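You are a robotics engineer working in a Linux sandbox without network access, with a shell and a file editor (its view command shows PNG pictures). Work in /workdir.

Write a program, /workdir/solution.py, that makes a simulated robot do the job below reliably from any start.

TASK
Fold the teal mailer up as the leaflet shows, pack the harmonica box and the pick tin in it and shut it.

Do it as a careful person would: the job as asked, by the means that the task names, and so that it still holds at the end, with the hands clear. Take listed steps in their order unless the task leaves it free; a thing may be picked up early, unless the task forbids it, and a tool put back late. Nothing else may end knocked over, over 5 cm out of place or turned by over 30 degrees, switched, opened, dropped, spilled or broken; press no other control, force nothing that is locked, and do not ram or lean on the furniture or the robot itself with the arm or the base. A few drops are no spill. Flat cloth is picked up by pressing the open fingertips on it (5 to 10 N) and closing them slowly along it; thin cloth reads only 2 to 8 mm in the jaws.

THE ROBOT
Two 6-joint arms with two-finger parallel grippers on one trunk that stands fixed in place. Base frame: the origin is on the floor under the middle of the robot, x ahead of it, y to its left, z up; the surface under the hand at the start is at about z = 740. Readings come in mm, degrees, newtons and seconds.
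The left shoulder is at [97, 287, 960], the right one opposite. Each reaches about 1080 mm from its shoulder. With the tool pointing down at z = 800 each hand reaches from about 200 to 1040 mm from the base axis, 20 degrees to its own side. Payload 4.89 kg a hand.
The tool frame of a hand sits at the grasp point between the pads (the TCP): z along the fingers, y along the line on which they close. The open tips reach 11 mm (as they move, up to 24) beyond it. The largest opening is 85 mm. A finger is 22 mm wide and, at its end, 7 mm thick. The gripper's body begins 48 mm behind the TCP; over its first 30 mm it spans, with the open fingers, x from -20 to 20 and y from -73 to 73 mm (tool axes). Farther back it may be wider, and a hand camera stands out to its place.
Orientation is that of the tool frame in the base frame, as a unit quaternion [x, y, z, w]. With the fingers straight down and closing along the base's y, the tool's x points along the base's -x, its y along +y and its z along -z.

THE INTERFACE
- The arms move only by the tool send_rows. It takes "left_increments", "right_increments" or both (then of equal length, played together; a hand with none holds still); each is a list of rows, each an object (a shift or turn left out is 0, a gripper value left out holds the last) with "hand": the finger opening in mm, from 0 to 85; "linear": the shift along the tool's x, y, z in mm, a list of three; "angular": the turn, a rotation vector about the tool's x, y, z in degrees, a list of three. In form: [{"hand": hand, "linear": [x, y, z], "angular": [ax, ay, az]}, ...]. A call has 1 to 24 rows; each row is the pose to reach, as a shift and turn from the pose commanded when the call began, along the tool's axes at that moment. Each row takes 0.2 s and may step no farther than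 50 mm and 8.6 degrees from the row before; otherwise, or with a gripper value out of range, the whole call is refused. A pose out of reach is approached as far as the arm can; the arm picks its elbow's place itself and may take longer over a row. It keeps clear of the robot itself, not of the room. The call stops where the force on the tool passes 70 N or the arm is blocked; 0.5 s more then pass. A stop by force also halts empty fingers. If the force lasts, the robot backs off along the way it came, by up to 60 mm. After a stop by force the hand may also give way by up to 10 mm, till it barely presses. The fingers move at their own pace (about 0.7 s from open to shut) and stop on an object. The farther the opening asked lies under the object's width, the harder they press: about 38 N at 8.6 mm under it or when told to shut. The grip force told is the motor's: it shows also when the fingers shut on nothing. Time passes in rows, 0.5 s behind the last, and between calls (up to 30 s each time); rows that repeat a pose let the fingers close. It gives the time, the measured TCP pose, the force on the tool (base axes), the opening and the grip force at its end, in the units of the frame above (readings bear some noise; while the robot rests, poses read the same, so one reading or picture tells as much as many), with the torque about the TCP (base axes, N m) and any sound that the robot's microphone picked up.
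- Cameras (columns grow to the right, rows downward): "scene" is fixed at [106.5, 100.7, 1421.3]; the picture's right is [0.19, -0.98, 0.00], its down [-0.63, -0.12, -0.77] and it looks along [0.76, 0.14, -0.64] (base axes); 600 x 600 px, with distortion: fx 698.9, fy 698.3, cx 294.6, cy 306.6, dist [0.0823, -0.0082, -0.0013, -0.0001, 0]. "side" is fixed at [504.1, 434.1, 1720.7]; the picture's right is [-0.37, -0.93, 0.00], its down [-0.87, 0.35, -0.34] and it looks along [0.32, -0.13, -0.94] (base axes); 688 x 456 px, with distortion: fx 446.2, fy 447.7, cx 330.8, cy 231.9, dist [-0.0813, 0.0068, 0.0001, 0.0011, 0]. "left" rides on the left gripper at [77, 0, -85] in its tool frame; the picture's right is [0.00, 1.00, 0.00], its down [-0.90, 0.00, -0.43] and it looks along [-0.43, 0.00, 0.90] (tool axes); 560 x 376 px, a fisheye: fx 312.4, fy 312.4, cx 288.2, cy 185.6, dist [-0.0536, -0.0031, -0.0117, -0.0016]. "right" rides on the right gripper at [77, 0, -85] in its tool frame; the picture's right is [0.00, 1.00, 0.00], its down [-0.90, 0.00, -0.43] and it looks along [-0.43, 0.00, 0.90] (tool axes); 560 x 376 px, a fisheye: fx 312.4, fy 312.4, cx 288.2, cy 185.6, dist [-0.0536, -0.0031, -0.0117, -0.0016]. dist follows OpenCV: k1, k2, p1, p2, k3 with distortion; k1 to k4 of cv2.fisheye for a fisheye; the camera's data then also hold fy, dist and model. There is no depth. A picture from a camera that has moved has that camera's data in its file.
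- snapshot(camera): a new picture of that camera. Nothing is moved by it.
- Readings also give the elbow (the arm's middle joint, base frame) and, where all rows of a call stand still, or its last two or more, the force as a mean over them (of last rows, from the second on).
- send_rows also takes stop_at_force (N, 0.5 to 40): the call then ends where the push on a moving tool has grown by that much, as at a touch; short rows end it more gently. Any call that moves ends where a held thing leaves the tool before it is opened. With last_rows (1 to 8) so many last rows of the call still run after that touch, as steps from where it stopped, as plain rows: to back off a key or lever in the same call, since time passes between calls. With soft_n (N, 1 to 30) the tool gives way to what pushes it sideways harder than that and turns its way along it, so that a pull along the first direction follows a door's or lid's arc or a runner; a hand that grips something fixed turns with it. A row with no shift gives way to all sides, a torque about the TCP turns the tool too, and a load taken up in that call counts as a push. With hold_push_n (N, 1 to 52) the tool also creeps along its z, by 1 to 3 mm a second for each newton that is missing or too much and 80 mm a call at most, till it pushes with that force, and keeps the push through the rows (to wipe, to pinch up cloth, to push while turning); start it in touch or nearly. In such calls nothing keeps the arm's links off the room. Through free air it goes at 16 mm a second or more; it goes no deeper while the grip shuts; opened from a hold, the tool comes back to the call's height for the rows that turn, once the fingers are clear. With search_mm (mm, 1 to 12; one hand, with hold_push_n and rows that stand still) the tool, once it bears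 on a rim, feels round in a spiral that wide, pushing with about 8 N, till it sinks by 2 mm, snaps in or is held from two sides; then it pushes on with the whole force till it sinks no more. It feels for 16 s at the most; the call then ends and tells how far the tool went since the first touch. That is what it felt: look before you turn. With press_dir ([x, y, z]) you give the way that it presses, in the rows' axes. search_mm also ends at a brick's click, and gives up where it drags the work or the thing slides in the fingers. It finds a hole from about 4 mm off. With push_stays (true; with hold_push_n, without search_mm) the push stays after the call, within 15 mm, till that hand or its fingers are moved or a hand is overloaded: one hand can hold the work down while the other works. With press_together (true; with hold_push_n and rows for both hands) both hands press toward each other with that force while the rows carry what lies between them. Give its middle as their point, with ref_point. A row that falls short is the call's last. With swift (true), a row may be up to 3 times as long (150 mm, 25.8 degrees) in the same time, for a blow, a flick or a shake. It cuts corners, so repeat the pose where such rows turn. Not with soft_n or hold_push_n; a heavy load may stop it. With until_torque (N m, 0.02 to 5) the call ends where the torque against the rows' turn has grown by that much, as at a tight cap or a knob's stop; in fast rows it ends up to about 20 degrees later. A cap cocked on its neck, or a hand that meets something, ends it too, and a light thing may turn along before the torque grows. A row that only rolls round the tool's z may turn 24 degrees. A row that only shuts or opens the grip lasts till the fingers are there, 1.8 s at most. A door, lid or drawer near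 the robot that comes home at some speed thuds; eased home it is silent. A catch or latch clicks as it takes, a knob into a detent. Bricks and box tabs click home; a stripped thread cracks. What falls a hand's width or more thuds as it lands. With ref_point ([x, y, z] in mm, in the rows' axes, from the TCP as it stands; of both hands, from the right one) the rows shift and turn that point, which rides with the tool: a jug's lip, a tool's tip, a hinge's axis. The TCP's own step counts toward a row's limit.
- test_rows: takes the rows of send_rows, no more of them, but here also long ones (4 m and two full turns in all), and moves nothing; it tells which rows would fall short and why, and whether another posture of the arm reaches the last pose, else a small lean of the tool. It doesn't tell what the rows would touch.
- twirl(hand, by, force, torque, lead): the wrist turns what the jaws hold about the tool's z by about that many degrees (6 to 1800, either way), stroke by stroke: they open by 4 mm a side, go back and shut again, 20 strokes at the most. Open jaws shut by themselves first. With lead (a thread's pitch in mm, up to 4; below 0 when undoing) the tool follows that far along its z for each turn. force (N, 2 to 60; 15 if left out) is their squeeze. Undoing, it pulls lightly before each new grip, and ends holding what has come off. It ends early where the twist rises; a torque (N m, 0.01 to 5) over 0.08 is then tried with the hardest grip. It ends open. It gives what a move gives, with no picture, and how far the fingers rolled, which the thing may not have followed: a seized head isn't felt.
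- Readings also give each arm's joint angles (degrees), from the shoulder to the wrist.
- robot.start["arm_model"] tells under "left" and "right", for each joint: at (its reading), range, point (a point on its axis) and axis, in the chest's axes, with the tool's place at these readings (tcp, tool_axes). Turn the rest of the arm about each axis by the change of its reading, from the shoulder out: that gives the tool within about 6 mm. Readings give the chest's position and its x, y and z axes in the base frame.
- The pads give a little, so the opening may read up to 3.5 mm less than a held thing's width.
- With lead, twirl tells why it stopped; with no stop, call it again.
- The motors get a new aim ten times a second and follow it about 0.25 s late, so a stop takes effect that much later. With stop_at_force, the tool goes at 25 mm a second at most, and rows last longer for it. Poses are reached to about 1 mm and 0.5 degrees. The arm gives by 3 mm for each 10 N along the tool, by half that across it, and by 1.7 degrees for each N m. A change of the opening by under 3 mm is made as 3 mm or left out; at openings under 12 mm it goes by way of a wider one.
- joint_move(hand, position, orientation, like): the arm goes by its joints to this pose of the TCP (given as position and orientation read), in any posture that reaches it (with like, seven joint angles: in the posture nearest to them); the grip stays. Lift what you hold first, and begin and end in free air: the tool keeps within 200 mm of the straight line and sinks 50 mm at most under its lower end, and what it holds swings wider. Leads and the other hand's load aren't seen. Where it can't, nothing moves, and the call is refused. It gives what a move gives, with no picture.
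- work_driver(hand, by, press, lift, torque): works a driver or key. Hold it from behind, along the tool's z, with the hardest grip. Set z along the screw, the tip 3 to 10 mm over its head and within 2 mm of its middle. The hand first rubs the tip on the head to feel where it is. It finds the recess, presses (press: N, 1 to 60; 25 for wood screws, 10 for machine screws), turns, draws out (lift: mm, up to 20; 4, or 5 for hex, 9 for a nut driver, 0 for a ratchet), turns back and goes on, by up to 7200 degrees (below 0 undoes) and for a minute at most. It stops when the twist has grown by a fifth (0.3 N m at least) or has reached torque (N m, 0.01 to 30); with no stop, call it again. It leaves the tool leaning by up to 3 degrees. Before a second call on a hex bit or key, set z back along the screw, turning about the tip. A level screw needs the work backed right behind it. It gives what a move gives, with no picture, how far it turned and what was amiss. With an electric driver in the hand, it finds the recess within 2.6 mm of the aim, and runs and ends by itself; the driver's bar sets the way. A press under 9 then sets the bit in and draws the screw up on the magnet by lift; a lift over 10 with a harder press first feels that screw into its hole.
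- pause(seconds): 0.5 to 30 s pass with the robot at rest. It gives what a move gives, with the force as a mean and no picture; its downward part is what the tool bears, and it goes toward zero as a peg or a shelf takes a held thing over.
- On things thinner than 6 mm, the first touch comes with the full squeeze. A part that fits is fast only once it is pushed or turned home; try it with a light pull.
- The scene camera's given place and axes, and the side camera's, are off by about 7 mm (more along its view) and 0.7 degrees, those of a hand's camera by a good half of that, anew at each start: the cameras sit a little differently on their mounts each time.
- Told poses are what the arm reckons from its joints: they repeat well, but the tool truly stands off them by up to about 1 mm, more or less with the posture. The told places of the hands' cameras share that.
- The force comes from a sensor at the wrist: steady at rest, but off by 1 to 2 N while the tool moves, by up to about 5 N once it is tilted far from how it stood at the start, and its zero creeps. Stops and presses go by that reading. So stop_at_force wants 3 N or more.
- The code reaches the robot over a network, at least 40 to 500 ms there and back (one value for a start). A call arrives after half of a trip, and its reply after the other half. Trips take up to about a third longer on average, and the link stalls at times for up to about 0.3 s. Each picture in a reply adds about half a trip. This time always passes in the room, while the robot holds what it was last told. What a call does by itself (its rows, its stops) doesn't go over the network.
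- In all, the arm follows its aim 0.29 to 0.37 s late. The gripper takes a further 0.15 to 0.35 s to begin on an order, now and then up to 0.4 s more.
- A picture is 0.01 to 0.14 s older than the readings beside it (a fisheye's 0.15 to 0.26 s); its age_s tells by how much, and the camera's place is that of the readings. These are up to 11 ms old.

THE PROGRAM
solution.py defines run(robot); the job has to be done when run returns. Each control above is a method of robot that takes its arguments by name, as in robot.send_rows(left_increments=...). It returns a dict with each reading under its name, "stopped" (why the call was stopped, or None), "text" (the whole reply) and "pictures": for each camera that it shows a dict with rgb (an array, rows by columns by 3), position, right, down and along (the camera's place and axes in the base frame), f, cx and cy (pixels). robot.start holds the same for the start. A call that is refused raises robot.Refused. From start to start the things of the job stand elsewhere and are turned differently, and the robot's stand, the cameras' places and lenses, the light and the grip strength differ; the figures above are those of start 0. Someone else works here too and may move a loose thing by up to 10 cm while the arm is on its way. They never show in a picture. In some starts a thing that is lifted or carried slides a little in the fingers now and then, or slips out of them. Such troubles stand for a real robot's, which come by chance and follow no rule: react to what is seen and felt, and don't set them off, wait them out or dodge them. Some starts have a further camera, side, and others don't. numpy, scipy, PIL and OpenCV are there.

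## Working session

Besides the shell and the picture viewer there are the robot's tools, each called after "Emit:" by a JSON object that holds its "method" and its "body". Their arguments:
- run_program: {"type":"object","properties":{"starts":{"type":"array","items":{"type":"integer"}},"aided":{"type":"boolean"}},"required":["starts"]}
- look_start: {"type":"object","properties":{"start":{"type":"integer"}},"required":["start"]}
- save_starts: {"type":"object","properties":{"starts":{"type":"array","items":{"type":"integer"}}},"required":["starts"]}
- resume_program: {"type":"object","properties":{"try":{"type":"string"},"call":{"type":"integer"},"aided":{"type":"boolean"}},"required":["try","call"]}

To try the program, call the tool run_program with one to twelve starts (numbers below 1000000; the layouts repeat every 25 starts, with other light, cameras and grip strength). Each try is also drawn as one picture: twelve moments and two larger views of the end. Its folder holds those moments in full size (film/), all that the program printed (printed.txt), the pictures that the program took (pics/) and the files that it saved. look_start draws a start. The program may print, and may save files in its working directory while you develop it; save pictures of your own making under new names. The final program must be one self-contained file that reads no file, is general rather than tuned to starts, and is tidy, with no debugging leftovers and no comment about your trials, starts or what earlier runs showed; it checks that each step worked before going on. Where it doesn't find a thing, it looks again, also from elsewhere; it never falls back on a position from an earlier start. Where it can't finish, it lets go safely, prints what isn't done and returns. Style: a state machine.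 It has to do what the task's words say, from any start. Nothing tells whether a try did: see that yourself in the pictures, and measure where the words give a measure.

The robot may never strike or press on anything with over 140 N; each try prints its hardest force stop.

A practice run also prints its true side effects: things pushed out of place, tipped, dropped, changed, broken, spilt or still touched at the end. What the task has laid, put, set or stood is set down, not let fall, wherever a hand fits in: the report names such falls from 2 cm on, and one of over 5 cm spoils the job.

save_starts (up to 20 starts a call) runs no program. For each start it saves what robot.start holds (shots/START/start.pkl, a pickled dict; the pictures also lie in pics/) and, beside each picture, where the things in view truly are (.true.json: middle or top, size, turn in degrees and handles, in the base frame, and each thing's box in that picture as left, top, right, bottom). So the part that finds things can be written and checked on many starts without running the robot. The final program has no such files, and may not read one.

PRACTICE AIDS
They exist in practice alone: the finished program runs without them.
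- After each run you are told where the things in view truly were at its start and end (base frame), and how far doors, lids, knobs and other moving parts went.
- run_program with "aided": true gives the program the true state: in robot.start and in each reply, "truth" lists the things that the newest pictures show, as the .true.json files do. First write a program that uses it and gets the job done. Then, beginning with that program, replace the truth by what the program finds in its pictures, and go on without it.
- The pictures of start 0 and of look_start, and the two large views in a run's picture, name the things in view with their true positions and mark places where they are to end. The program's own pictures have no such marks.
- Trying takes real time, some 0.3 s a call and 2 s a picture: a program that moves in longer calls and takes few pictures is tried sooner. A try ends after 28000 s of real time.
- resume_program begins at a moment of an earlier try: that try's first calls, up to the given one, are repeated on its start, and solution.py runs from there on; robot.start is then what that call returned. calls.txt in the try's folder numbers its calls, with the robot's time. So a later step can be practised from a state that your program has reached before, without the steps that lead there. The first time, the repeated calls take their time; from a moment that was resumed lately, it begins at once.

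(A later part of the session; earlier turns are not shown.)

```bash
cd /workdir; cat dev/x1.py; echo ------; cat dev/x2.py; echo -----; cat dev/model.py; echo ----; cat dev/chk.py; echo ----; cat dev/mock.py
```

```text
NAME={1:'right',-1:'left'}
def hold(B,s,a,out=0,x=38,lean=30):
    co,si=cs(lean)
    return B@FR(a)@tool(np.eye(4),(s*x+s*si*out,-80-co*out,1.5),(-s*si,co,0),X,3)
def leanR(s,a): return axes((-s*cs(a)[1],0,-cs(a)[0]),-Y)
def side(b,B,s,psi=60,top=95):
    W,H=NAME[s],NAME[-s]; h=lambda a:hold(B,-s,a); R=leanR(s,45)
    def ear(F,e,a,r=29,hh=32):
        co,si=cs(a); n=F[:3,:3]@V(-s*si,0,co)
        return B@touch(app(F,(s*(80+r*co+1.5*si),e*(45.5+hh),1.5+r*si-1.5*co)),R,n)
    out=lambda M,d:M@shift(0,0,-d)
    F=FR(top)
    b.move({W:[out(ear(F,-1,-25),90),ear(F,-1,-25)]},{W:0})
    b.move({W:[ear(F,-1,a) for a in (0,20,40,60,80,100,115,115)]}); say(b,'front ear',B,True)
    b.move({W:[out(ear(F,-1,115),80)]}); say(b,'off',B)
    F=BK(b.fresh.get('teal mailer back wall',{}).get('now') or 50)
    b.move({W:[out(ear(F,1,-18),70),ear(F,1,-18)]}); say(b,'behind',B)
    b.move({W:[ear(F,1,a) for a in (0,20,40,60,80,100,115,115)]}); say(b,'back ear',B,True)
    R=leanR(s,52)
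    def flap(a,r,lean,y=-20):
        co,si=cs(a)
        return B@touch((s*(83.1+r*co+1.5*si),y,1.5+r*si-1.5*co),leanR(s,lean),(-s*si,0,co))
    low=lambda x,z=1.5:B@touch((s*x,-22,z),R,-Z)
    b.move({W:[out(ear(F,1,115),80),low(225,60),low(225)],H:[h(psi),shift(0,0,35)@h(psi)]}); say(b,'lifted',B,True)
    b.move({W:[low(200),flap(12,117,52)]}); say(b,'under',B)
    b.move({W:[flap(20,116,52),flap(30,114,52)],H:[h(psi)]}); say(b,'30',B)
    b.move({W:[flap(a,l,n,-20+(a-30)/3) for a,l,n in ((40,112,52),(50,110,52),(60,108,50),(70,105,45),(80,100,40),(92,98,35),(92,98,35))]}); say(b,'side up',B,True)
    b.snap('scene')
    b.move({H:[h(90),h(90)]}); say(b,'wall up',B,True)
    def roll(a,r,lean,w):
        co,si=cs(a); n=V(-s*co,0,-si)
        return B@touch(V(s*80,8,65)+r*V(-s*si,0,co)-1.5*n,leanR(s,lean),n,w)
    b.move({W:[roll(15,38,30,0),roll(30,38,25,0),roll(45,38,20,0),roll(60,38,15,0),roll(60,38,15,0)]}); say(b,'roll60',B,True)
    b.move({W:[roll(60,38,15,0)]},{W:30}); say(b,'open30',B)
    def low2(x,z,w,lean=0): return B@tool(np.eye(4),(s*x,8,z),leanR(s,lean)[:,2],-Y,w,off=(0,-s*w/2))
    b.move({W:[low2(45,80,30,8),low2(45,72,30,8),low2(45,72,30,8)]}); say(b,'flat',B)
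    b.move({W:[low2(45,70,55,8)]*2},{W:55}); say(b,'open55',B)
    b.move({W:[low2(44,60,55,7),low2(44,50,55,6),low2(46,40,55,5),low2(50,32,55,4),low2(53,26,55,3),low2(53,26,55,3)]}); say(b,'down',B,True)
    for w in (45,35,25,15,6):
        b.move({W:[low2(79.7-w/2-max(0,w-20)*.1,22,w)]},{W:w}); say(b,'pinch%d'%w,B); log(b.last['text'][:300])
    say(b,'pinched',B,True); b.snap('scene')
    b.move({W:[low2(79.7-20,22,40)]},{W:40}); say(b,'opened',B,True)
    b.move({W:[low2(79.7-20,90,40),low2(120,150,40,20)]}); say(b,'away',B,True)
def run(robot):
    b=Bot(robot); prepare(b); B=b.box()
    var={574:'A',528:'B'}.get(round(robot.start['left_position'][0]),'C'); print('variant',var)
    h=lambda a,out=0:hold(B,-1,a,out)
    Rp=axes((-.9,-.5,-1),(0,0,-1)); press=lambda z:B@touch((45,74,3+z),Rp,-Z)
    b.move({'left':[shift(0,0,150)@h(45,30),shift(0,0,40)@h(0,60),h(0,55)],'right':[press(100),press(10)]},{'left':30,'right':0}); b.snap('left')
    b.move({'left':[h(0),h(0)]}); say(b,'at wall',B)
    b.move({'left':[h(0)]},{'left':0}); say(b,'pinched',B,True)
    b.move({'right':[press(0),press(-6),press(-6)]}); say(b,'pressed',B)
    A=lambda a:B@BK(-a)@inv(B)@h(0)
    top=100
    b.move({'left':[A(a) for a in steps(0,45,6)]+[A(45)]}); say(b,'45',B)
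    b.move({'left':[A(a) for a in steps(45,top,6)]+[A(top)]}); say(b,'back',B,True); b.snap('scene')
    b.move({'left':[A(a) for a in steps(top,58,8)]}); say(b,'58',B)
    b.move({'right':[press(0)@shift(0,0,-15),shift(*(B[:3,:3]@V(130,0,30)))@press(0),shift(*(B[:3,:3]@V(200,-20,150)))@press(0)]}); say(b,'R off',B)
    b.move({'left':[A(a) for a in steps(58,0,8)]+[A(0)]}); say(b,'down',B,True)
    if var=='B':
        Rp=axes((-1,-.1,-1),(0,1,0)); press=lambda z:B@touch((50,30,3+z),Rp,-Z)
        b.move({'left':[h(a) for a in steps(0,100,7)]+[h(100)],'right':[shift(*(B[:3,:3]@V(80,0,0)))@press(120)]}); say(b,'front',B,True)
        b.move({'right':[press(10),press(-6),press(-6)]})
        b.move({'left':[h(a) for a in steps(100,55,7)]+[h(55)]}); b.move({'left':[h(55)]},{'left':30}); b.move({'left':[h(55,50)]}); say(b,'let go',B,True)
        Rl=axes((.35,.3,-1),X)
        def p(a,r=47,d=0):
            F=FR(a); return B@touch(app(F,(-20,-45.5-r,-d)),Rl,F[:3,2])
        b.move({'left':[p(20,95)]},{'left':0}); b.move({'left':[p(20,70),p(25)]})
        for top,wait in ((150,0),(165,0),(178,0),(186,0),(186,8)):
            b.move({'left':[p(a) for a in steps(50,top,15)]+[p(top)]}); say(b,'front%d'%top,B,True)
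            if wait: b.take(robot.pause(seconds=wait))
            b.move({'left':[p(a) for a in steps(top,60,15)]+[p(60)]}); say(b,'rest',B,True)
        b.take(robot.pause(seconds=6)); say(b,'rest later',B,True)
        return
    b.move({'left':[h(a) for a in steps(0,95,7)]+[h(95)]}); say(b,'front',B,True)
    B=B@T(rot(Z,45),(-20,60,0)); b.move({'left':[h(95),h(95)]},mm=20); say(b,'moved',B,True)
    side(b,B,1)
    b.move({'right':[hold(B,1,90,60),hold(B,1,90),hold(B,1,90)]},{'right':25})
    b.move({'right':[hold(B,1,90)]},{'right':0}); say(b,'R holds',B,True)
    b.move({'left':[h(90)]},{'left':25})
    b.move({'left':[h(90,80)],'right':[hold(B,1,95)]})
    side(b,B,-1)
    b.move({'right':[hold(B,1,90)]},{'right':60}); b.move({'right':[hold(B,1,90,80)]}); say(b,'free',B,True); b.snap('scene')
------
def leanR(s,a): return axes((-s*cs(a)[1],0,-cs(a)[0]),-Y)
def run(robot):
    b=Bot(robot); B=b.box(); s=1; W='right'; say(b,'start',B,True)
    def inner(x,z,w,lean=0): return B@tool(np.eye(4),(s*x,3,z),leanR(s,lean)[:,2],-Y,w,off=(0,s*w/2))
    def roll(a,r,lean,w):
        co,si=cs(a); n=V(-s*co,0,-si)
        return B@touch(V(s*80,3,65)+r*V(-s*si,0,co)-1.5*n,leanR(s,lean),n,w)
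    b.move({W:[roll(0,25,35,0)]*4},{W:56})
    b.move({W:[inner(x,z,56,l) for x,z,l in ((66,97,30),(57,92,25),(50,84,19),(45,76,12),(42,66,6),(42,55,3),(44,44,0),(48,34,0),(50,24,0))]}); say(b,'rolled',B,True)
    def pinch(w,z,xo=85.5):
        r=b.move({W:[inner(xo-max(w,10),z,max(w,10))]*3},{W:w}); say(b,'pinch%d'%w,B,True)
    for w in (30,18,6): pinch(w,20)
    b.move({W:[inner(79.7-10,20,20)]},{W:20})
    b.move({W:[inner(79.7-10,80,20)]}); say(b,'away',B,True)
    top=lambda z:B@touch((s*79,-12,z),axes((-.2,.25,-1),-Y),-Z)
    b.move({W:[top(72)]*2},{W:0})
    b.move({W:[top(58)]*2}); say(b,'top',B,True)
    b.move({'left':[b.cmd['left']]},{'left':50}); say(b,'L open',B,True)
    R=axes((.75,-.1,-.66),-Y)
    def p(a,r=54):
        F=BK(a); return B@touch(app(F,(-104,45.5+r,-1)),R,F[:3,2])
    R2=axes((.8,-.05,-.55),-Y)
    def p(a,r=100,x=-60):
        F=BK(a); return B@touch(app(F,(x,45.5+r,-1)),R2,F[:3,2])
    b.move({'left':[b.cmd['left']@shift(0,0,-90),B@T(R2,(-190,60,170)),p(22,185,-170),p(26,180,-55)]},{'left':0}); say(b,'L behind',B,True)
    b.move({'left':[p(a,r,-55) for a,r in ((38,180),(50,178),(62,175),(75,170),(85,170),(85,170))]},mm=20); say(b,'80',B,True)
    for top in (93,100,108):
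        b.move({'left':[p(a,170,-55) for a in (80,top-4,top,top)]},mm=25); say(b,top,B,True)
        b.move({'left':[p(a,170,-55) for a in (80,65,55,55)]}); say(b,'off',B,True)
    b.take(robot.pause(seconds=3)); say(b,'later',B,True)
    b.snap('scene')
-----
from lib0 import *
from scipy.spatial import ConvexHull, cKDTree
def mir(P): return [(-x,y) for x,y in P]
def flip(P): return [(x,-y) for x,y in P]
def rect(x0,x1,y0,y1): return [(x0,y0),(x1,y0),(x1,y1),(x0,y1)]
EAR=[(80,48),(117,48),(120.6,52),(120.6,88),(96.5,102),(80,103.5)]
WING=[(71.4,108.7),(78,110),(87,113),(97,118),(108.5,129),(122,145.5),(122,168),(71.4,186)]
PAN={'base':(None,None,None,rect(-83.1,83.1,-45.5,45.5)),
 'front':('base',(0,-45.5),(-1,0,0),rect(-80,80,-105.5,-45.5)),
 'back':('base',(0,45.5),(1,0,0),rect(-80,80,45.5,106.4)),
 'lid':('back',(0,106.4),(1,0,0),rect(-71.4,71.4,106.4,194)),
 'tuck':('lid',(0,194),(1,0,0),[(-66.5,194),(66.5,194),(66.5,233),(61,245),(49,250),(-49,250),(-61,245),(-66.5,233)])}
for k,s in (('R',1),('L',-1)):
    m=(lambda P:P) if s>0 else mir; ax=(0,-s,0)
    PAN['fear'+k]=('front',(80*s,0),ax,m(flip(EAR))); PAN['bear'+k]=('back',(80*s,0),ax,m(EAR))
    PAN['wing'+k]=('lid',(71.4*s,0),ax,m(WING))
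    PAN['out'+k]=('base',(83.1*s,0),ax,m(rect(83.1,144.3,-45.5,45.5)))
    PAN['top'+k]=('out'+k,(144.3*s,0),ax,m(rect(144.3,151.1,-42.5,42.5)))
    PAN['in'+k]=('top'+k,(151.1*s,0),ax,m([(151.1,-42.5),(210,-39.7),(210,39.7),(151.1,42.5)]))
def frames(ang,B=np.eye(4)):
    F={}
    for n,(par,c,ax,P) in PAN.items():
        if par is None: F[n]=B; continue
        c=V(*c,1.5); R=rot(ax,ang.get(n,0)); F[n]=F[par]@T(R,c-R@c)
    return F
def prism(P): return np.array([(x,y,z) for x,y in P for z in (0,3)],float)
def boxp(x,y,z): return np.array([(a,b,c) for a in x for b in y for c in z],float)
def link(a,b,r,hx):
    t=np.linspace(0,2*np.pi,8,endpoint=False)
    return np.array([(x,p[0]+r*np.cos(k),p[1]+r*np.sin(k)) for x in (-hx,hx) for p in (a,b) for k in t])
def cyl(r,z0,z1):
    return np.array([(r*np.cos(k),r*np.sin(k),z) for z in (z0,z1) for k in np.linspace(0,2*np.pi,12,endpoint=False)])
def gripper(w):
    tz=tipz(w); h=w/2; G={}
    P=V(7.5+h,tz-44.5); O=P+V(18,-6.5); S=V(13.2,-77.3); D=V(30.6,-83.3)
    K=O+(D-S)-V(18,-6.5)+V(0,0); a=math.atan2(*(P-S))-math.atan2(37,44)
    E=D+V(31.5*math.cos(a)-4.1*math.sin(a),-31.5*math.sin(a)-4.1*math.cos(a))
    for k,s in (('a',1),('b',-1)):
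        m=V(1,s,1)
        G['pad'+k]=np.vstack([boxp((-11,11),(h,h+7),(tz-37.5,tz)),boxp((-8,8),(h,h+11),(tz-37.5,tz-6))])*m
        G['fol'+k]=np.vstack([link(P,O,6,13.5),boxp((-8,8),(h+5,h+12),(tz-33,tz-32))])*m
        G['cpl'+k]=link(O,E,6,11)*m; G['drv'+k]=link(D,E,9,11)*m; G['spr'+k]=link(S,P,6,19.5)*m
    G['palm']=np.vstack([boxp((-20,20),(-22,22),(-80,-50)),cyl(39,-142,-78)])
    G['wrist']=cyl(41,-290,-142)
    G['cam']=boxp((62,98),(-15,15),(-114,-78)); G['brk']=boxp((30,70),(-8,8),(-122,-98)); G['blk']=boxp((-50,-30),(-19,19),(-118,-82))
    return G
_c={}
def cloud(P,step=4.):
    H=ConvexHull(P); out=[P[H.vertices]]
    for t in P[H.simplices]:
        n=int(max(np.linalg.norm(t[i]-t[i-1]) for i in range(3))/step)+1
        i,j=np.meshgrid(np.arange(n+1),np.arange(n+1)); k=i+j<=n
        out.append(t[0]+np.outer(i[k]/n,t[1]-t[0])+np.outer(j[k]/n,t[2]-t[0]))
    Q=np.vstack(out); return Q[np.unique(np.round(Q/(step*.6)),axis=0,return_index=True)[1]]
def gcloud(w):
    w=round(w/2)*2
    if w not in _c:
        G=gripper(w); parts={n:cloud(P,2 if n[:3]=='pad' else 4 if n[:3] in('fol','spr','cpl') else 8) for n,P in G.items()}
        _c[w]=(np.vstack(list(parts.values())),np.array(sum([[n[:3]]*len(p) for n,p in parts.items()],[])))
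    return _c[w]
EQ={n:ConvexHull(np.array(v[3],float)).equations for n,v in PAN.items()}
def pdist(n,Q):
    d=(Q[:,:2]@EQ[n][:,:2].T+EQ[n][:,2]).max(1); z=np.abs(Q[:,2]-1.5)-1.5
    return np.hypot(np.maximum(d,0),np.maximum(z,0))+np.minimum(np.maximum(d,z),0)
def clear(M,w,F,lim=4):
    Q,names=gcloud(w); out={}
    for n in F:
        d=pdist(n,app(inv(F[n])@M,Q)); 
        if d.min()<lim: out[n]=(round(float(d.min()),1),'+'.join(sorted(set(names[d<max(d.min()+.5,0.5)]))))
    return out
def armpts(h,M):
    q,sl,(sh,e1,e2,w0,w1,w2)=ik(h,M); n=unit(w1-w0); a5=unit(w2-w1); out=[]
    for a,b,r in ((sh,e1,60),(e1-n*55,e2+n*20,62),(e2,w0,42),(w0-n*40,w1,42),(w1-a5*50,w2,42),(w2-M[:3,2]*50,w2+M[:3,2]*100,42)):
        out+=[(*(a+(b-a)*t),r) for t in np.linspace(0,1,int(np.linalg.norm(b-a)/20)+2)]
    return np.array(out)
def handgap(ML,wl,MR,wr):
    A=app(ML,gcloud(wl)[0][::3]); B=app(MR,gcloud(wr)[0][::3]); a=armpts('left',ML); b=armpts('right',MR)
    ta,tb=cKDTree(A),cKDTree(B)
    return min((v,k) for k,v in zip(('gg','Ag','gA','AA'),(tb.query(A)[0].min(),(tb.query(a[:,:3])[0]-a[:,3]).min(),(ta.query(b[:,:3])[0]-b[:,3]).min(),(np.linalg.norm(a[:,None,:3]-b[None,:,:3],axis=2)-a[:,None,3]-b[None,:,3]).min())))
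def tablegap(h,M,w,edge):
    Q,names=gcloud(w); Q=app(M,Q); a=armpts(h,M)
    def d(P):
        o=edge-(P[:,0]-P[:,1])/2**.5; z=P[:,2]-740
        return np.hypot(np.maximum(o,0),np.maximum(z,0))+np.minimum(np.maximum(o,z),0)
    g=d(Q); body=names!='pad'
    return g[~body].min(),g[body].min(),(d(a[:,:3])-a[:,3]).min()
def draw(scenes,fn,views=((0,0),(90,0),(0,90)),s=1.0,span=(460,330),cols=None,ctr=(0,30,90)):
    ims=[]
    for title,ang,hands in scenes:
        F=frames(ang); objs=[(app(F[n],prism(PAN[n][3])),(160,170,40)) for n in F]
        for k,(M,w) in enumerate(hands): objs+=[(app(M,P),((90,90,200),(200,120,90))[k] if n[:3]!='pad' else (40,40,40)) for n,P in gripper(w).items()]
        for az,el in views:
            f=rot(Z,az)@V(0,cs(el)[0],-cs(el)[1]); r=rot(Z,az)@V(1,0,0); up=np.cross(r,f)
            im=np.full((int(span[1]*s),int(span[0]*s),3),255,np.uint8)
            for P,c in sorted(objs,key=lambda o:-o[0].mean(0)@f):
                P=P-V(*ctr); uv=cv2.convexHull(np.round(np.c_[(P@r+span[0]/2)*s,(span[1]/2-P@up)*s]).astype(np.int32))
                o=im.copy(); cv2.fillConvexPoly(o,uv,c); im=cv2.addWeighted(o,.5,im,.5,0); cv2.polylines(im,[uv],True,(0,0,0),1)
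            cv2.putText(im,title,(4,14),0,.45,(0,0,0)); im[:,-1]=0; im[-1]=0; ims.append(im)
    cols=cols or len(views)
    while len(ims)%cols: ims.append(ims[0]*0+255)
    cv2.imwrite(fn,np.vstack([np.hstack(ims[i:i+cols]) for i in range(0,len(ims),cols)]))
if __name__=='__main__':
    import sys,glob; sys.path.insert(0,'../tmp'); from o2 import load
    fs=sorted(glob.glob('../runs/008_start13/pics/*_left.png'))[6:9]; ims=[]
    for f,(p,q,w) in zip((fs[0],fs[2]),(([572.8, 336.8, 878.4],[-0.467, 0.595, 0.461, 0.463],0),([573.5, 365.3, 899.4],[-0.278, 0.672, 0.625, 0.283],0))):
        P=load(f[:-4]); M=T(Rot.from_quat(q).as_matrix(),p); im=cv2.resize(P['rgb'],None,fx=2.2,fy=2.2,interpolation=cv2.INTER_CUBIC)
        for n,G in gripper(w).items():
            cv2.polylines(im,[cv2.convexHull((project(P,app(M,cloud(G)))*2.2).astype(np.int32))],True,(255,255,0),1)
        ims.append(im[:560,:900])
    cv2.imwrite('../tmp/a.png',np.hstack(ims)[...,::-1])
----
import sys,os,pickle,json,glob
from model import *
import mock
src=open('lib0.py').read()+open(sys.argv[1]).read(); open('../solution.py','w').write(src)
os.chdir('../tmp'); g={}; exec(src,g); m=mock.Mock(int(sys.argv[2]))
bots=[]; tags=[]
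def say(b,tag,B=None,out=False):
    if tag=='dragged':
        t=b.truth['teal mailer']
        for t in m.start['truth']:
            if t['name']=='teal mailer': t['centre']=list(B[:3,3]); t['yaw']=yaw(B)
        b.truth.setdefault('teal mailer back wall',{'now':0})
    bots[:]=[b]; tags.append((tag,len(m.log)))
g['say']=say; g['log']=lambda *a:None
g['run'](m); b=bots[0]; print('clock',m.st['clock'],'calls',m.calls)
i0=0; last=None
for tag,i1 in tags:
    if i1==i0: continue
    L=m.log[i0:i1]; hg=min(handgap(P['left'],w['left'],P['right'],w['right']) for P,w in L[::2]+L[-1:])
    tg={h:np.array([tablegap(h,P[h],w[h],b.edge) for P,w in L]).min(0) for h in HANDS}
    q={h:np.array([ik(h,P[h])[0] for P,w in m.log[max(0,i0-1):i1]]) for h in HANDS}
    print('%-10s hands %4.0f%s table L%s R%s'%(tag,*hg,tg['left'].round(),tg['right'].round()),*[q[h][-1].round().astype(int) for h in HANDS],*[round(np.abs(np.diff(q[h],axis=0)).max()) for h in HANDS])
    i0=i1
pickle.dump((m.log,tags,b.box()),open('log.pkl','wb'))
----
import pickle,json,sys,glob
import numpy as np
from scipy.spatial.transform import Rotation as Rot
from lib0 import T,ik,HANDS
class Mock:
    class Refused(Exception): pass
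    def __init__(s,n):
        s.start=pickle.load(open(f'/workdir/shots/{n}/start.pkl','rb'))
        s.start['truth']=json.load(open(f'/workdir/shots/{n}/pics/000_scene.true.json'))['things']
        s.st=dict(s.start); s.P={h:T(Rot.from_quat(s.start[h+'_orientation']).as_matrix(),s.start[h+'_position']) for h in HANDS}
        s.log=[]; s.w={h:85. for h in HANDS}; s.calls=0
    def send_rows(s,**kw):
        P0=dict(s.P); n=max(len(kw.get(h+'_increments',[])) for h in HANDS); s.calls+=1
        for i in range(n):
            for h in HANDS:
                if h+'_increments' in kw:
                    r=kw[h+'_increments'][i]
                    s.P[h]=P0[h]@T(Rot.from_rotvec(np.radians(r.get('angular',[0,0,0]))).as_matrix(),r.get('linear',[0,0,0]))
                    s.w[h]=r.get('hand',s.w[h])
            s.log.append((dict(s.P),dict(s.w)))
        for h in HANDS:
            s.st[h+'_position']=list(s.P[h][:3,3]); s.st[h+'_orientation']=list(Rot.from_matrix(s.P[h][:3,:3]).as_quat()); s.st[h+'_opening']=s.w[h]
        s.st['clock']+=0.2*n+0.9
        return dict(s.st)
    def snapshot(s,camera): return dict(s.st)
    def pause(s,seconds): return dict(s.st)
if __name__=='__main__':
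    g={}; exec(open(sys.argv[1]).read(),g); m=Mock(int(sys.argv[2])); g['run'](m); print('clock',m.st['clock'],'calls',m.calls)
```

```bash
cd /workdir; ls runs/009_start2 runs/009_start2/film runs/014_start2 runs/014_start2/*; cat runs/009_start2/log.txt; cat runs/014_start2/log.txt; ls start0/pics; cat shots/0/pics/000_scene.true.json | head -c 3000
```

```text
runs/014_start2/calls.txt
runs/014_start2/film.png
runs/014_start2/log.txt
runs/014_start2/printed.txt
runs/014_start2/solution.py

runs/009_start2:
calls.txt
film
film.png
log.txt
pics
printed.txt
solution.py

runs/009_start2/film:
00_0s.png
01_16s.png
02_29s.png
03_41s.png
04_52s.png
05_59s.png
06_75s.png
07_88s.png
08_101s.png
09_110s.png
10_126s.png
11_132s.png

runs/014_start2:
calls.txt
film
film.png
log.txt
pics
printed.txt
solution.py

runs/014_start2/film:
00_59s.png
01_64s.png
02_69s.png
03_69s.png
04_75s.png
05_81s.png
06_86s.png
07_92s.png
08_99s.png
09_99s.png
10_99s.png
11_100s.png

runs/014_start2/pics:
069_scene.json
069_scene.png
press t=12 box[0. 0. 1.] y0.0 t0 FL[ 2.3 -3.9 13.2] FR[ 0.1 -0.4 -0.8] w85.7/60.0 
dragged t=16 box[-38.9  10.6   2. ] y8.0 t0 FL[ 0.3 -0.1 -0.9] FR[ 0.2 -0.4 -0.1] w85.2/60.0 lbe=1
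at wall t=21 box[0. 0. 2.] y0.0 t0 FL[ 1.9 -1.4  0.4] FR[-1.4  0.3  0.4] w30.5/0.0 
pinched t=22 box[0. 0. 2.] y0.0 t0 FL[ 2.  -1.7  1.1] FR[-1.6  0.8  0.6] w2.9/0.0 
pressed t=24 box[0. 0. 2.] y0.0 t0 FL[ 0.8 -1.   2. ] FR[ 0.6 -0.6 11. ] w2.9/0.0 
45 t=26 box[-0.2 13.6 34. ] y0.0 t44 FL[-0.7 -2.9 -1.1] FR[ 0.3  0.1 11.8] w3.1/0.0 bw=43 fw=2 l=1 row=0
back t=29 box[-1.1 53.  47. ] y-1.0 t97 FL[-0.8 -3.1  7.1] FR[-1.6  2.5 11.7] w2.9/0.0 bw=98 fw=3 l=1 row=-22
58 t=31 box[-0.5 22.2 40. ] y-1.0 t57 FL[-0.8  0.1  2.4] FR[ 1.5  1.2 11. ] w3.1/0.0 bw=56 fw=1 low=1 l=1
R off t=33 box[ 1.1 23.4 40. ] y0.0 t55 FL[ 0.9 -0.1  0.2] FR[-1.5  0.8  0. ] w3.1/0.0 bw=54 fw=3 lbe=1 low=1 row=-5
down t=36 box[-0.6  0.8  2. ] y0.0 t0 FL[ 2.  -2.3  2.4] FR[-1.   1.   0.2] w3.1/0.0 bw=40 lbe=1 rwt2=0
front t=39 box[-0.8 -0.6  2. ] y0.0 t0 FL[ 0.5 -0.9  6.9] FR[-1.1  0.7  0.4] w3.1/0.0 bw=40 fw=94 lbe=1 llw=1 low=1 row=-1
moved t=41 box[-1.1  0.2  2. ] y0.0 t0 FL[-1.5  0.2  4.3] FR[-0.1  1.7  0.4] w3.1/0.0 bw=39 fw=94 lbe=1 llw=1
front ear t=47 box[-4.8  2.7  1. ] y2.0 t0 FL[-5.9  1.   3.4] FR[ 8.1  1.4 -0.2] w3.6/0.0 bw=39 fw=94 lbe=1 rfe=96 riw=1 rwt2=1
off t=48 box[-2.   1.3  2. ] y1.0 t0 FL[-1.5 -0.4  4.9] FR[-0.6  2.   0.2] w3.1/0.0 bw=39 fw=94 lbe=1 rfe=96 riw=1 rwt2=1
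behind t=50 box[-4.2 -0.4  2. ] y1.0 t0 FL[-7.6 -5.7  5.7] FR[11.5  8.3  4.3] w3.1/0.0 bw=35 fw=94 lbe=1 rbe=-4 rfe=96 riw=1 rwt2=1
back ear t=52 box[-3.   1.5  2. ] y1.0 t0 FL[-3.  -2.   4.7] FR[1.1 2.3 0.2] w3.1/0.0 bw=49 fw=94 lbe=1 rbe=103 rfe=95 riw=1 rwt2=1
lifted t=54 box[-0.5 -2.9 20. ] y0.0 t19 FL[-0.2 -1.2  0.2] FR[-0.1  0.8  4.9] w2.9/0.0 fw=41 rfe=54 riw=1 row=-3 rwt2=1
under t=56 box[-4.8 -4.3 20. ] y0.0 t18 FL[-7.8 -3.6  0.7] FR[ 7.6  4.4 -0.3] w3.1/0.0 fw=43 rfe=54 riw=7 row=-0 rwt2=7
30 t=57 box[-2.1  0.3  2. ] y0.0 t0 FL[-1.1 -1.9  2.8] FR[1.2 2.6 0. ] w3.1/0.0 fw=60 lbe=1 rbe=51 rfe=54 riw=10 row=23 rwt2=10
side up t=59 box[-2.1  0.3  1. ] y1.0 t0 FL[-0.6 -2.2  3.5] FR[0.6 1.  0.7] w2.9/0.0 bw=38 fw=59 lbe=1 rbe=84 rfe=86 riw=8 row=83 rwt2=9
wall up t=60 box[-1.   1.2  1. ] y0.0 t0 FL[-0.   0.4  3.5] FR[0.7 0.9 0.5] w2.9/0.0 bw=38 fw=89 lbe=1 rbe=85 rfe=89 riw=6 row=85 rwt2=7
roll60 t=62 box[-2.   1.3  1. ] y0.0 t0 FL[ 0.4 -0.1  4.5] FR[0.4 1.6 2.6] w2.9/0.0 bw=38 fw=89 lbe=1 rbe=90 rfe=90 riw=13 row=90 rwt2=43
open30 t=64 box[-2.   1.3  1. ] y0.0 t0 FL[-0.4  0.1  4.4] FR[1.3 0.5 1.3] w2.9/29.5 bw=38 fw=89 lbe=1 rbe=90 rfe=90 riw=12 row=90 rwt2=50
flat t=65 box[-1.1  0.2  1. ] y0.0 t0 FL[2.3 1.2 3.1] FR[-0.  -0.9  1.9] w2.9/30.0 bw=38 fw=89 lbe=1 rbe=87 rfe=89 riw=11 row=88 rwt2=70
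open55 t=66 box[-2.1  0.3  1. ] y0.0 t0 FL[ 0.7 -0.7  3.3] FR[0.5 0.  1.4] w3.1/55.2 bw=38 fw=89 lbe=1 rbe=87 rfe=89 riw=10 row=87 rwt2=75
down t=68 box[-2.1  0.3  1. ] y0.0 t0 FL[ 1.2 -0.4  3.4] FR[-3.   0.2  3.7] w3.1/54.7 bw=38 fw=89 lbe=1 rbe=89 rfe=89 riw=62 row=89 rwt2=99
pinch45 t=69 box[-1.1  0.2  1. ] y0.0 t0 FL[2.  0.  3.3] FR[-3.8 -0.9  3.2] w3.1/45.1 bw=38 fw=89 lbe=1 rbe=89 rfe=89 riw=63 row=89 rwt2=98
clock: 69.3
left_position: [596.1, 282.6, 798.2]
left_orientation: [0.728, -0.634, 0.198, 0.168]
left_force: [0.3, -2.0, 3.3]
left_moment: [0.0, -0.2, 0.12]
left_opening: 3.1
left_finger_force: 17.5
left_joint angles: [-13.1, 26.2, 0.0, 120.9, 144.5, 60.0, 84.1]
left_elbow: [245.0, 456.0, 1341.0]
ri
pinch35 t=71 box[ 0.9 -0.1  1. ] y-1.0 t0 FL[7.2 0.3 3.5] FR[-7.4 -2.3  4. ] w3.1/35.3 bw=38 fw=89 lbe=1 rbe=89 rfe=89 riw=63 row=89 rwt2=98
clock: 70.8
left_position: [596.4, 280.8, 798.1]
left_orientation: [0.726, -0.637, 0.198, 0.169]
left_force: [1.3, -7.1, 3.5]
left_moment: [-0.02, -0.32, -0.02]
left_opening: 3.1
left_finger_force: 18.6
left_joint angles: [-12.9, 26.3, 0.0, 120.7, 144.3, 59.9, 84.0]
left_elbow: [244.8, 454.8, 1341.1
pinch25 t=72 box[ 2.8 -0.4  1. ] y-1.0 t0 FL[11.3  1.1  3.7] FR[-13.8  -2.    4.4] w3.1/23.5 bw=38 fw=89 rbe=89 rfe=89 riw=63 row=89 rwt2=98
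clock: 72.2
left_position: [596.4, 279.8, 798.2]
left_orientation: [0.725, -0.637, 0.198, 0.17]
left_force: [2.7, -11.0, 3.7]
left_moment: [0.06, -0.27, -0.1]
left_opening: 3.1
left_finger_force: 18.8
left_joint angles: [-12.8, 26.4, 0.0, 120.7, 144.4, 59.9, 83.9]
left_elbow: [245.9, 455.2, 1341.0]

pinch15 t=74 box[ 4.8 -0.6  1. ] y-1.0 t0 FL[14.2  1.2  4. ] FR[-17.9  -2.7   6. ] w3.1/12.7 bw=38 fw=89 lbe=1 rbe=88 rfe=89 riw=63 row=89 rwt2=98
clock: 73.7
left_position: [596.4, 278.2, 798.1]
left_orientation: [0.724, -0.638, 0.199, 0.17]
left_force: [3.2, -13.9, 4.0]
left_moment: [-0.07, -0.32, -0.19]
left_opening: 3.1
left_finger_force: 18.5
left_joint angles: [-12.6, 26.4, 0.0, 120.6, 144.3, 59.8, 83.8]
left_elbow: [245.9, 455.2, 1341.0
pinch6 t=75 box[ 6.8 -0.9  1. ] y-2.0 t0 FL[21.1  3.9  3.9] FR[-25.9  -3.7   6.2] w3.1/10.1 bw=38 fw=89 lbe=1 rbe=88 rfe=89 riw=63 row=89 rwt2=98
clock: 75.3
left_position: [596.9, 275.9, 798.1]
left_orientation: [0.722, -0.639, 0.201, 0.172]
left_force: [6.8, -20.4, 3.9]
left_moment: [-0.21, -0.22, -0.31]
left_opening: 3.1
left_finger_force: 18.4
left_joint angles: [-12.5, 26.6, 0.0, 120.5, 144.4, 59.4, 83.8]
left_elbow: [247.1, 453.9, 1339.
pinched t=75 box[ 6.8 -0.9  1. ] y-2.0 t0 FL[21.1  3.9  3.9] FR[-25.9  -3.7   6.2] w3.1/10.1 bw=38 fw=89 lbe=1 rbe=88 rfe=89 riw=63 row=89 rwt2=98
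opened t=77 box[ 1.7 -1.2  1. ] y-1.0 t0 FL[ 7.4 -0.   4.6] FR[-5.8 -0.6  1.8] w3.1/39.6 bw=38 fw=89 lbe=1 rbe=89 rfe=89 riw=63 row=89 rwt2=98
away t=79 box[-1.3 -0.8  1. ] y0.0 t0 FL[-0.4 -1.2  3.2] FR[-1.   1.1 -0.2] w3.1/40.1 bw=38 fw=89 lbe=1 rbe=52 rfe=84 riw=36 row=47 rwt2=57
R holds t=88 box[-0.5 -2.9  1. ] y-1.0 t0 FL[-0.8 -3.8  4. ] FR[-1.4  7.4 13.2] w3.1/34.8 bw=38 fw=90 lbe=1 rbe=61 rfe=146 riw=62 row=57 rwt2=57
front ear t=97 box[-1.   1.2  1. ] y-3.0 t0 FL[-1.1 -0.6 -0.7] FR[-2.3 -0.5 17.5] w0.0/32.4 bw=38 fw=89 lbe=1 lfe=115 rbe=62 rfe=152 riw=62 row=58 rwt2=57
off t=99 box[-1.   1.2  1. ] y-3.0 t0 FL[ 1.1 -1.   0.3] FR[-2.1 -0.8 17.8] w0.0/32.4 bw=38 fw=89 lbe=1 lfe=58 rbe=62 rfe=153 riw=62 row=58 rwt2=58
behind t=101 box[3.  0.6 1. ] y-3.0 t0 FL[-10.6   3.9   3.5] FR[ 2.6 -2.5 17.1] w0.0/32.4 fw=90 lbe=-4 lfe=58 llw=1 rbe=62 rfe=160 riw=62 row=59 rwt2=58
back ear t=102 box[3.  0.6 1. ] y-3.0 t0 FL[-0.4 -0.4 -1.4] FR[0.8 1.  2. ] w0.0/32.4 fw=89 lbe=28 lfe=58 llw=1 rbe=62 rfe=161 riw=53 row=58 rwt2=66
lifted t=104 box[ 0.4 18.2  2. ] y-1.0 t0 FL[ 1.  -1.   0.1] FR[-0.6  0.1  0.2] w0.0/21.6 fw=48 lbe=11 lfe=58 llw=1 rbe=54 rfe=94 riw=37 row=49 rwt2=58
under t=106 box[-0.2 21.3  1. ] y-1.0 t0 FL[ 0.9 -1.6 -0.4] FR[ 0.2 -0.2  3.1] w0.0/3.6 bw=37 fw=52 lbe=11 lfe=58 rbe=53 rfe=94 riw=37 row=49 rwt2=57
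30 t=107 box[ 0.8 35.3  7. ] y-2.0 t7 FL[ 1.1 -1.7 -0.8] FR[-0.9  0.   4.2] w0.0/4.8 bw=37 fw=37 lbe=11 lfe=58 rbe=53 rfe=94 riw=37 row=49 rwt2=57
side up t=110 box[ 0.8 35.3  7. ] y-2.0 t7 FL[ 0.1 -0.3 -0.3] FR[-0.  -0.3  4.1] w0.0/5.3 fw=37 lbe=11 lfe=58 llw=1 rbe=53 rfe=94 riw=37 row=49 rwt2=57
wall up t=111 box[ 0.5 54.5  6. ] y-2.0 t6 FL[ 0.1 -1.2 -0.2] FR[-0.4  1.3  0.6] w0.0/0.0 bw=37 fw=34 lbe=11 lfe=58 rbe=53 rfe=94 riw=37 row=48 rwt2=57
roll60 t=113 box[ 0.3 53.5  6. ] y-2.0 t6 FL[-1.1 -0.5  0.2] FR[0.1 0.7 0.8] w0.0/0.0 bw=37 fw=34 lbe=11 lfe=58 rbe=53 rfe=94 riw=37 row=48 rwt2=57
open30 t=114 box[ 0.3 53.5  6. ] y-2.0 t6 FL[-0.6 -0.6  0.3] FR[0.4 1.1 0.5] w30.0/0.0 bw=37 fw=34 lbe=11 lfe=58 rbe=53 rfe=94 riw=37 row=48 rwt2=57
flat t=116 box[-0.5 54.7  6. ] y-2.0 t6 FL[-0.3 -0.4  1. ] FR[-0.3  1.5  0.5] w30.0/0.0 bw=37 fw=34 lbe=11 lfe=58 l=-1 rbe=53 rfe=94 riw=37 row=48 rwt2=57
open55 t=117 box[-0.7 53.7  7. ] y-1.0 t6 FL[-0.2  0.3 -0.5] FR[-1.   1.1  0.9] w54.7/0.0 bw=37 fw=34 lbe=11 lfe=58 l=-1 rbe=53 rfe=94 riw=37 row=48 rwt2=57
down t=119 box[-0.7 53.7  6. ] y-1.0 t6 FL[ 0.3 -0.6 -0.4] FR[-0.6  1.3  0.9] w54.7/0.0 bw=37 fw=34 lbe=11 lfe=58 rbe=53 rfe=94 riw=37 row=48 rwt2=57
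pinch45 t=120 box[-0.7 53.7  7. ] y-1.0 t6 FL[ 0.9 -0.2 -0.3] FR[-0.8  1.1  1.1] w44.9/0.0 bw=37 fw=34 lbe=11 lfe=58 rbe=53 rfe=94 riw=37 row=48 rwt2=57
clock: 120.2
left_position: [650.9, 272.5, 784.3]
left_orientation: [-0.07, 0.998, 0.001, 0.002]
left_force: [-0.1, -0.9, -0.3]
left_moment: [0.14, -0.04, 0.0]
left_opening: 44.9
left_finger_force: 0.1
left_joint angles: [1.3, 32.9, 0.0, 105.0, 138.1, 90.1, 9.4]
left_elbow: [291.0, 408.0, 1317.1]
ri
pinch35 t=122 box[-0.7 53.7  7. ] y-1.0 t6 FL[ 0.6 -0.1 -0.7] FR[-0.9  0.9  1.1] w34.8/0.0 bw=37 fw=34 lbe=11 lfe=58 rbe=53 rfe=94 riw=37 row=48 rwt2=57
clock: 121.7
left_position: [648.6, 283.7, 785.3]
left_orientation: [-0.07, 0.998, 0.001, 0.002]
left_force: [0.0, -0.6, -0.7]
left_moment: [0.08, -0.01, 0.0]
left_opening: 34.8
left_finger_force: 0.0
left_joint angles: [0.3, 32.3, 0.0, 105.9, 138.3, 90.1, 8.3]
left_elbow: [286.9, 411.9, 1319.0]
rig
pinch25 t=123 box[-0.7 53.7  7. ] y-1.0 t6 FL[ 0.4  0.6 -0.3] FR[-0.7  1.1  0.9] w24.7/0.0 bw=37 fw=34 lbe=11 lfe=58 rbe=53 rfe=94 riw=37 row=48 rwt2=57
clock: 123.2
left_position: [647.1, 294.0, 786.4]
left_orientation: [-0.07, 0.998, 0.001, 0.002]
left_force: [0.6, -0.3, -0.3]
left_moment: [0.04, 0.07, 0.01]
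left_opening: 24.7
left_finger_force: 0.0
left_joint angles: [-0.7, 31.8, 0.0, 106.5, 138.5, 90.1, 7.3]
left_elbow: [283.9, 416.0, 1321.0]
ri
pinch15 t=125 box[-0.7 53.7  7. ] y-1.0 t6 FL[ 0.   0.3 -0.8] FR[-0.5  1.2  0.7] w14.9/0.0 bw=37 fw=34 lbe=11 lfe=58 rbe=53 rfe=94 riw=37 row=48 rwt2=57
clock: 124.6
left_position: [645.7, 304.6, 786.6]
left_orientation: [-0.07, 0.998, 0.001, 0.002]
left_force: [0.3, 0.0, -0.8]
left_moment: [-0.01, 0.02, -0.01]
left_opening: 14.9
left_finger_force: 0.0
left_joint angles: [-1.8, 31.5, 0.0, 107.2, 138.8, 90.1, 6.2]
left_elbow: [282.1, 420.0, 1322.0]
r
pinch6 t=126 box[-0.7 53.7  7. ] y-1.0 t6 FL[ 0.2 -0.  -0.1] FR[-0.7  1.   0.7] w6.0/0.0 bw=37 fw=34 lbe=11 lfe=58 rbe=53 rfe=94 riw=37 row=48 rwt2=57
clock: 126.1
left_position: [644.3, 313.6, 786.5]
left_orientation: [-0.07, 0.998, 0.001, 0.002]
left_force: [0.0, -0.2, -0.1]
left_moment: [0.01, 0.0, 0.0]
left_opening: 6.0
left_finger_force: 0.0
left_joint angles: [-2.7, 31.2, 0.0, 107.6, 139.1, 90.1, 5.3]
left_elbow: [280.2, 423.0, 1323.0]
right
pinched t=126 box[-0.7 53.7  7. ] y-1.0 t6 FL[ 0.2 -0.  -0.1] FR[-0.7  1.   0.7] w6.0/0.0 bw=37 fw=34 lbe=11 lfe=58 rbe=53 rfe=94 riw=37 row=48 rwt2=57
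opened t=128 box[-0.7 53.7  6. ] y-1.0 t6 FL[ 0.1 -0.6  0.1] FR[-0.8  1.7  0.8] w40.1/0.0 bw=37 fw=34 lbe=11 lfe=58 rbe=53 rfe=94 riw=37 row=48 rwt2=57
away t=130 box[-0.7 53.7  6. ] y-2.0 t6 FL[ 0.2 -0.7 -0.2] FR[-0.4  0.8  1.1] w40.1/0.0 bw=37 fw=35 lbe=11 lfe=57 rbe=53 rfe=94 riw=37 row=48 rwt2=57
free t=132 box[-0.5 54.7  1. ] y-1.0 t0 FL[-0.1 -0.6 -0.2] FR[-0.2  1.4 -0.3] w40.1/60.5 fw=42 lbe=11 lfe=57 llw=1 rbe=53 rfe=94 riw=36 row=48 rwt2=57
start t=60 box[0. 0. 1.] y0.0 t0 FL[-0.   0.4  3.5] FR[0.7 0.9 0.5] w2.9/0.0 bw=38 fw=89 lbe=1 rbe=85 rfe=89 riw=6 row=85 rwt2=7
rolled t=64 box[-1.   0.1  1. ] y0.0 t0 FL[-0.3 -0.2  4.4] FR[-1.  -1.1  1.5] w2.9/56.9 bw=38 fw=89 lbe=1 rbe=89 rfe=89 riw=45 row=90 rwt2=100
pinch30 t=66 box[-0.1 -1.   1. ] y0.0 t0 FL[ 0.6 -1.   5. ] FR[-2.  -0.3  0. ] w3.1/30.0 bw=38 fw=89 lbe=1 rbe=89 rfe=89 riw=54 row=90 rwt2=99
pinch18 t=67 box[ 0.9 -1.1  1. ] y0.0 t0 FL[ 2.5 -0.8  5.1] FR[-4.7 -0.5  0. ] w3.1/21.1 bw=38 fw=89 lbe=1 rbe=88 rfe=89 riw=76 row=89 rwt2=89
pinch6 t=68 box[-0.1 -1.   1. ] y0.0 t0 FL[ 1.5 -0.3  4.4] FR[-1.1 -1.3  2.4] w3.1/9.1 bw=38 fw=89 lbe=1 rbe=89 rfe=89 riw=109 row=90 rwt2=71
away t=71 box[-0.1 -1.   1. ] y0.0 t0 FL[ 0.3 -0.6  4.8] FR[-0.4 -0.6 -0.3] w3.1/19.7 bw=38 fw=89 lbe=1 rbe=89 rfe=89 riw=100 row=90 rwt2=79
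HEARD click
top t=73 box[-0.1 -1.   1. ] y0.0 t0 FL[ 0.9 -0.4  5. ] FR[-4.2 -0.   5.3] w3.1/0.0 bw=38 fw=89 lbe=1 rbe=89 rfe=89 riw=98 row=90 rwt2=81
L open t=75 box[ 2.8 -1.4  1. ] y0.0 t0 FL[ 0.1 -0.8  0.3] FR[-0.7 -0.8  2.7] w49.7/0.0 bw=38 fw=89 lbe=1 rbe=89 rfe=89 riw=97 row=90 rwt2=82
L behind t=81 box[ 2.8 -1.4  1. ] y1.0 t0 FL[ 0.6 -1.1  0.3] FR[ 0.1 -1.   3.2] w0.0/0.0 bw=38 fw=89 lbe=1 llw=1 rbe=89 rfe=89 riw=96 row=90 rwt2=83
80 t=85 box[ 20.9 -45.3   2. ] y18.0 t0 FL[ 1.3 -0.3  0.3] FR[-0.4 -0.   0.6] w0.0/0.0 bw=63 fw=89 lbe=1 llw=1 l=2 rbe=89 rfe=89 riw=96 row=90 rwt2=83
93 t=86 box[ 27.7 -61.5   3. ] y22.0 t2 FL[1.  0.2 0.2] FR[-0.5  0.2  0.2] w0.0/0.0 bw=63 fw=89 lbe=1 llw=1 l=1 rbe=89 rfe=89 riw=96 row=90 rwt2=83
off t=88 box[ 27.7 -61.5   2. ] y22.0 t0 FL[ 0.8 -1.1 -0.3] FR[-0.3  0.   0.6] w0.0/0.0 bw=63 fw=89 lbe=1 llw=1 l=1 rbe=89 rfe=89 riw=96 row=90 rwt2=83
100 t=90 box[ 37.2 -80.    3. ] y26.0 t2 FL[-0.1 -0.9  0.3] FR[-0.6 -0.1  0.5] w0.0/0.0 bw=63 fw=89 lbe=1 llw=1 l=1 rbe=89 rfe=89 riw=96 row=90 rwt2=83
off t=92 box[ 37.2 -80.    2. ] y26.0 t0 FL[ 0.6 -1.7  0.3] FR[-0.7 -0.2  0.4] w0.0/0.0 bw=63 fw=89 lbe=1 llw=1 l=1 rbe=89 rfe=89 riw=96 row=90 rwt2=83
108 t=94 box[ 52.5 -93.2   2. ] y35.0 t0 FL[ 0.9 -0.7 -0.2] FR[-0.2 -0.1  0.4] w0.0/0.0 bw=63 fw=89 lbe=1 llw=1 l=1 rbe=89 rfe=89 riw=96 row=90 rwt2=83
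off t=96 box[ 52.5 -93.2   2. ] y35.0 t0 FL[ 0.1 -1.2  0. ] FR[-0.5 -0.1  0.1] w0.0/0.0 bw=63 fw=89 lbe=1 llw=1 l=1 rbe=89 rfe=89 riw=96 row=90 rwt2=83
later t=99 box[ 52.5 -93.2   2. ] y35.0 t0 FL[-0.3 -1.2 -0.6] FR[-0.2 -0.1  0. ] w0.0/0.0 bw=63 fw=89 lbe=1 llw=1 l=1 rbe=89 rfe=89 riw=96 row=90 rwt2=83
000_left.json
000_left.png
000_right.json
000_right.png
000_scene.json
000_scene.png
000_side.json
000_side.png
{"time_s": 0.0, "things": [{"name": "teal mailer", "centre": [787.0, 253.0, 741.0], "size": [166.0, 91.0, 3.0], "yaw": -124.0, "tilt": 0, "foot_top_z": [740.0, 743.0], "box": [218, 321, 349, 414]}, {"name": "harmonica box", "centre": [992.0, 518.0, 750.0], "size": [108.0, 33.0, 21.0], "yaw": -100.0, "tilt": 0, "foot_top_z": [740.0, 761.0], "box": [122, 239, 185, 273]}, {"name": "teal mailer inside", "top": [791.0, 251.0, 743.0], "size": [122.0, 64.0], "yaw": -124.0}, {"name": "pick tin", "centre": [580.0, 46.0, 748.0], "size": [61.0, 39.0, 17.0], "yaw": 59.0, "tilt": 0, "foot_top_z": [740.0, 757.0], "box": [396, 483, 460, 542]}, {"name": "yellow patch plug", "centre": [689.0, -103.0, 747.0], "size": [14.0, 14.0, 75.0], "yaw": -43.0, "tilt": 90, "foot_top_z": [740.0, 754.0], "box": [532, 435, 586, 480]}, {"name": "teal mailer front wall", "centre": [725.0, 295.0, 741.0], "moves": "turns", "axis": [0.56, 0.83, 0.0], "pivot": [750.0, 279.0, 741.0], "now": 0.0, "shut_open": [90.0, 0.0], "box": [185, 353, 300, 439]}, {"name": "teal mailer right inner wall", "centre": [687.0, 103.0, 741.0], "handles": [[675.0, 84.0, 741.0]], "moves": "turns", "axis": [-0.83, 0.56, 0.0], "pivot": [704.0, 128.0, 741.0], "now": -0.0, "shut_open": [90.0, 0.0], "box": [343, 404, 422, 468]}, {"name": "teal mailer left front ear", "centre": [781.0, 378.0, 741.0], "handles": [[792.0, 387.0,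 741.0]], "moves": "turns", "axis": [0.83, -0.56, 0.0], "pivot": [768.0, 362.0, 741.0], "now": -0.0, "shut_open": [90.0, 0.0], "box": [177, 340, 218, 373]}, {"name": "yellow patch plug", "centre": [717.0, -131.0, 747.0], "size": [14.0, 14.0, 75.0], "yaw": -43.0, "tilt": 90, "foot_top_z": [740.0, 754.0], "box": [554, 422, 604, 464]}, {"name": "yellow patch lead", "centre": [616.0, -205.0, 743.0], "corners": [[556.0, -242.0, 742.0], [579.0, -268.0, 742.0], [692.0, -156.0, 747.0], [664.0, -128.0, 747.0]], "top_z": 747.0, "box": [583, 477, 604, 498]}, {"name": "teal mailer right front ear", "centre": [670.0, 212.0, 741.0], "handles": [[666.0, 198.0, 741.0]], "moves": "turns", "axis": [-0.83, 0.56, 0.0], "pivot": [679.0, 230.0, 741.0], "now": -0.0, "shut_open": [90.0, 0.0], "box": [268, 413, 320, 449]}, {"name": "teal mailer right wall top", "centre": [705.0, 130.0, 741.0], "moves": "turns", "axis": [-0.83, 0.56, 0.0], "pivot": [707.0, 133.0, 741.0], "now": -0.0, "shut_open": [90.0, 0.0], "box": [339, 401, 386, 442]}, {"name": "blue patch plug", "centre": [746.0, -159.0, 747.0], "size": [14.0, 14.0, 75.0], "yaw": -43.0, "tilt": 90, "foot_top_z": [740.0, 754.0], "box": [575, 409, 603, 437]}, {"name": "teal mailer right outer wall", "centre": [724.0, 159.0, 741.0], "moves": "turns", "axis": [-0.83, 0.56, 0.0], "pivot": [741.0, 184.0, 741.0], "now": -0.0, "shut_open": [90.0, 0.0], "box": [302, 377, 385, 441]}, {"name": "teal mailer left outer wall", "centre": [851.0, 348.0, 741.0], "moves": "turns", "axis": [0.83, -0.56, 0.0], "pivot": [834.0, 323.0, 741.0], "now": -0.0, "shut_open": [90.0, 0.0], "b
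```

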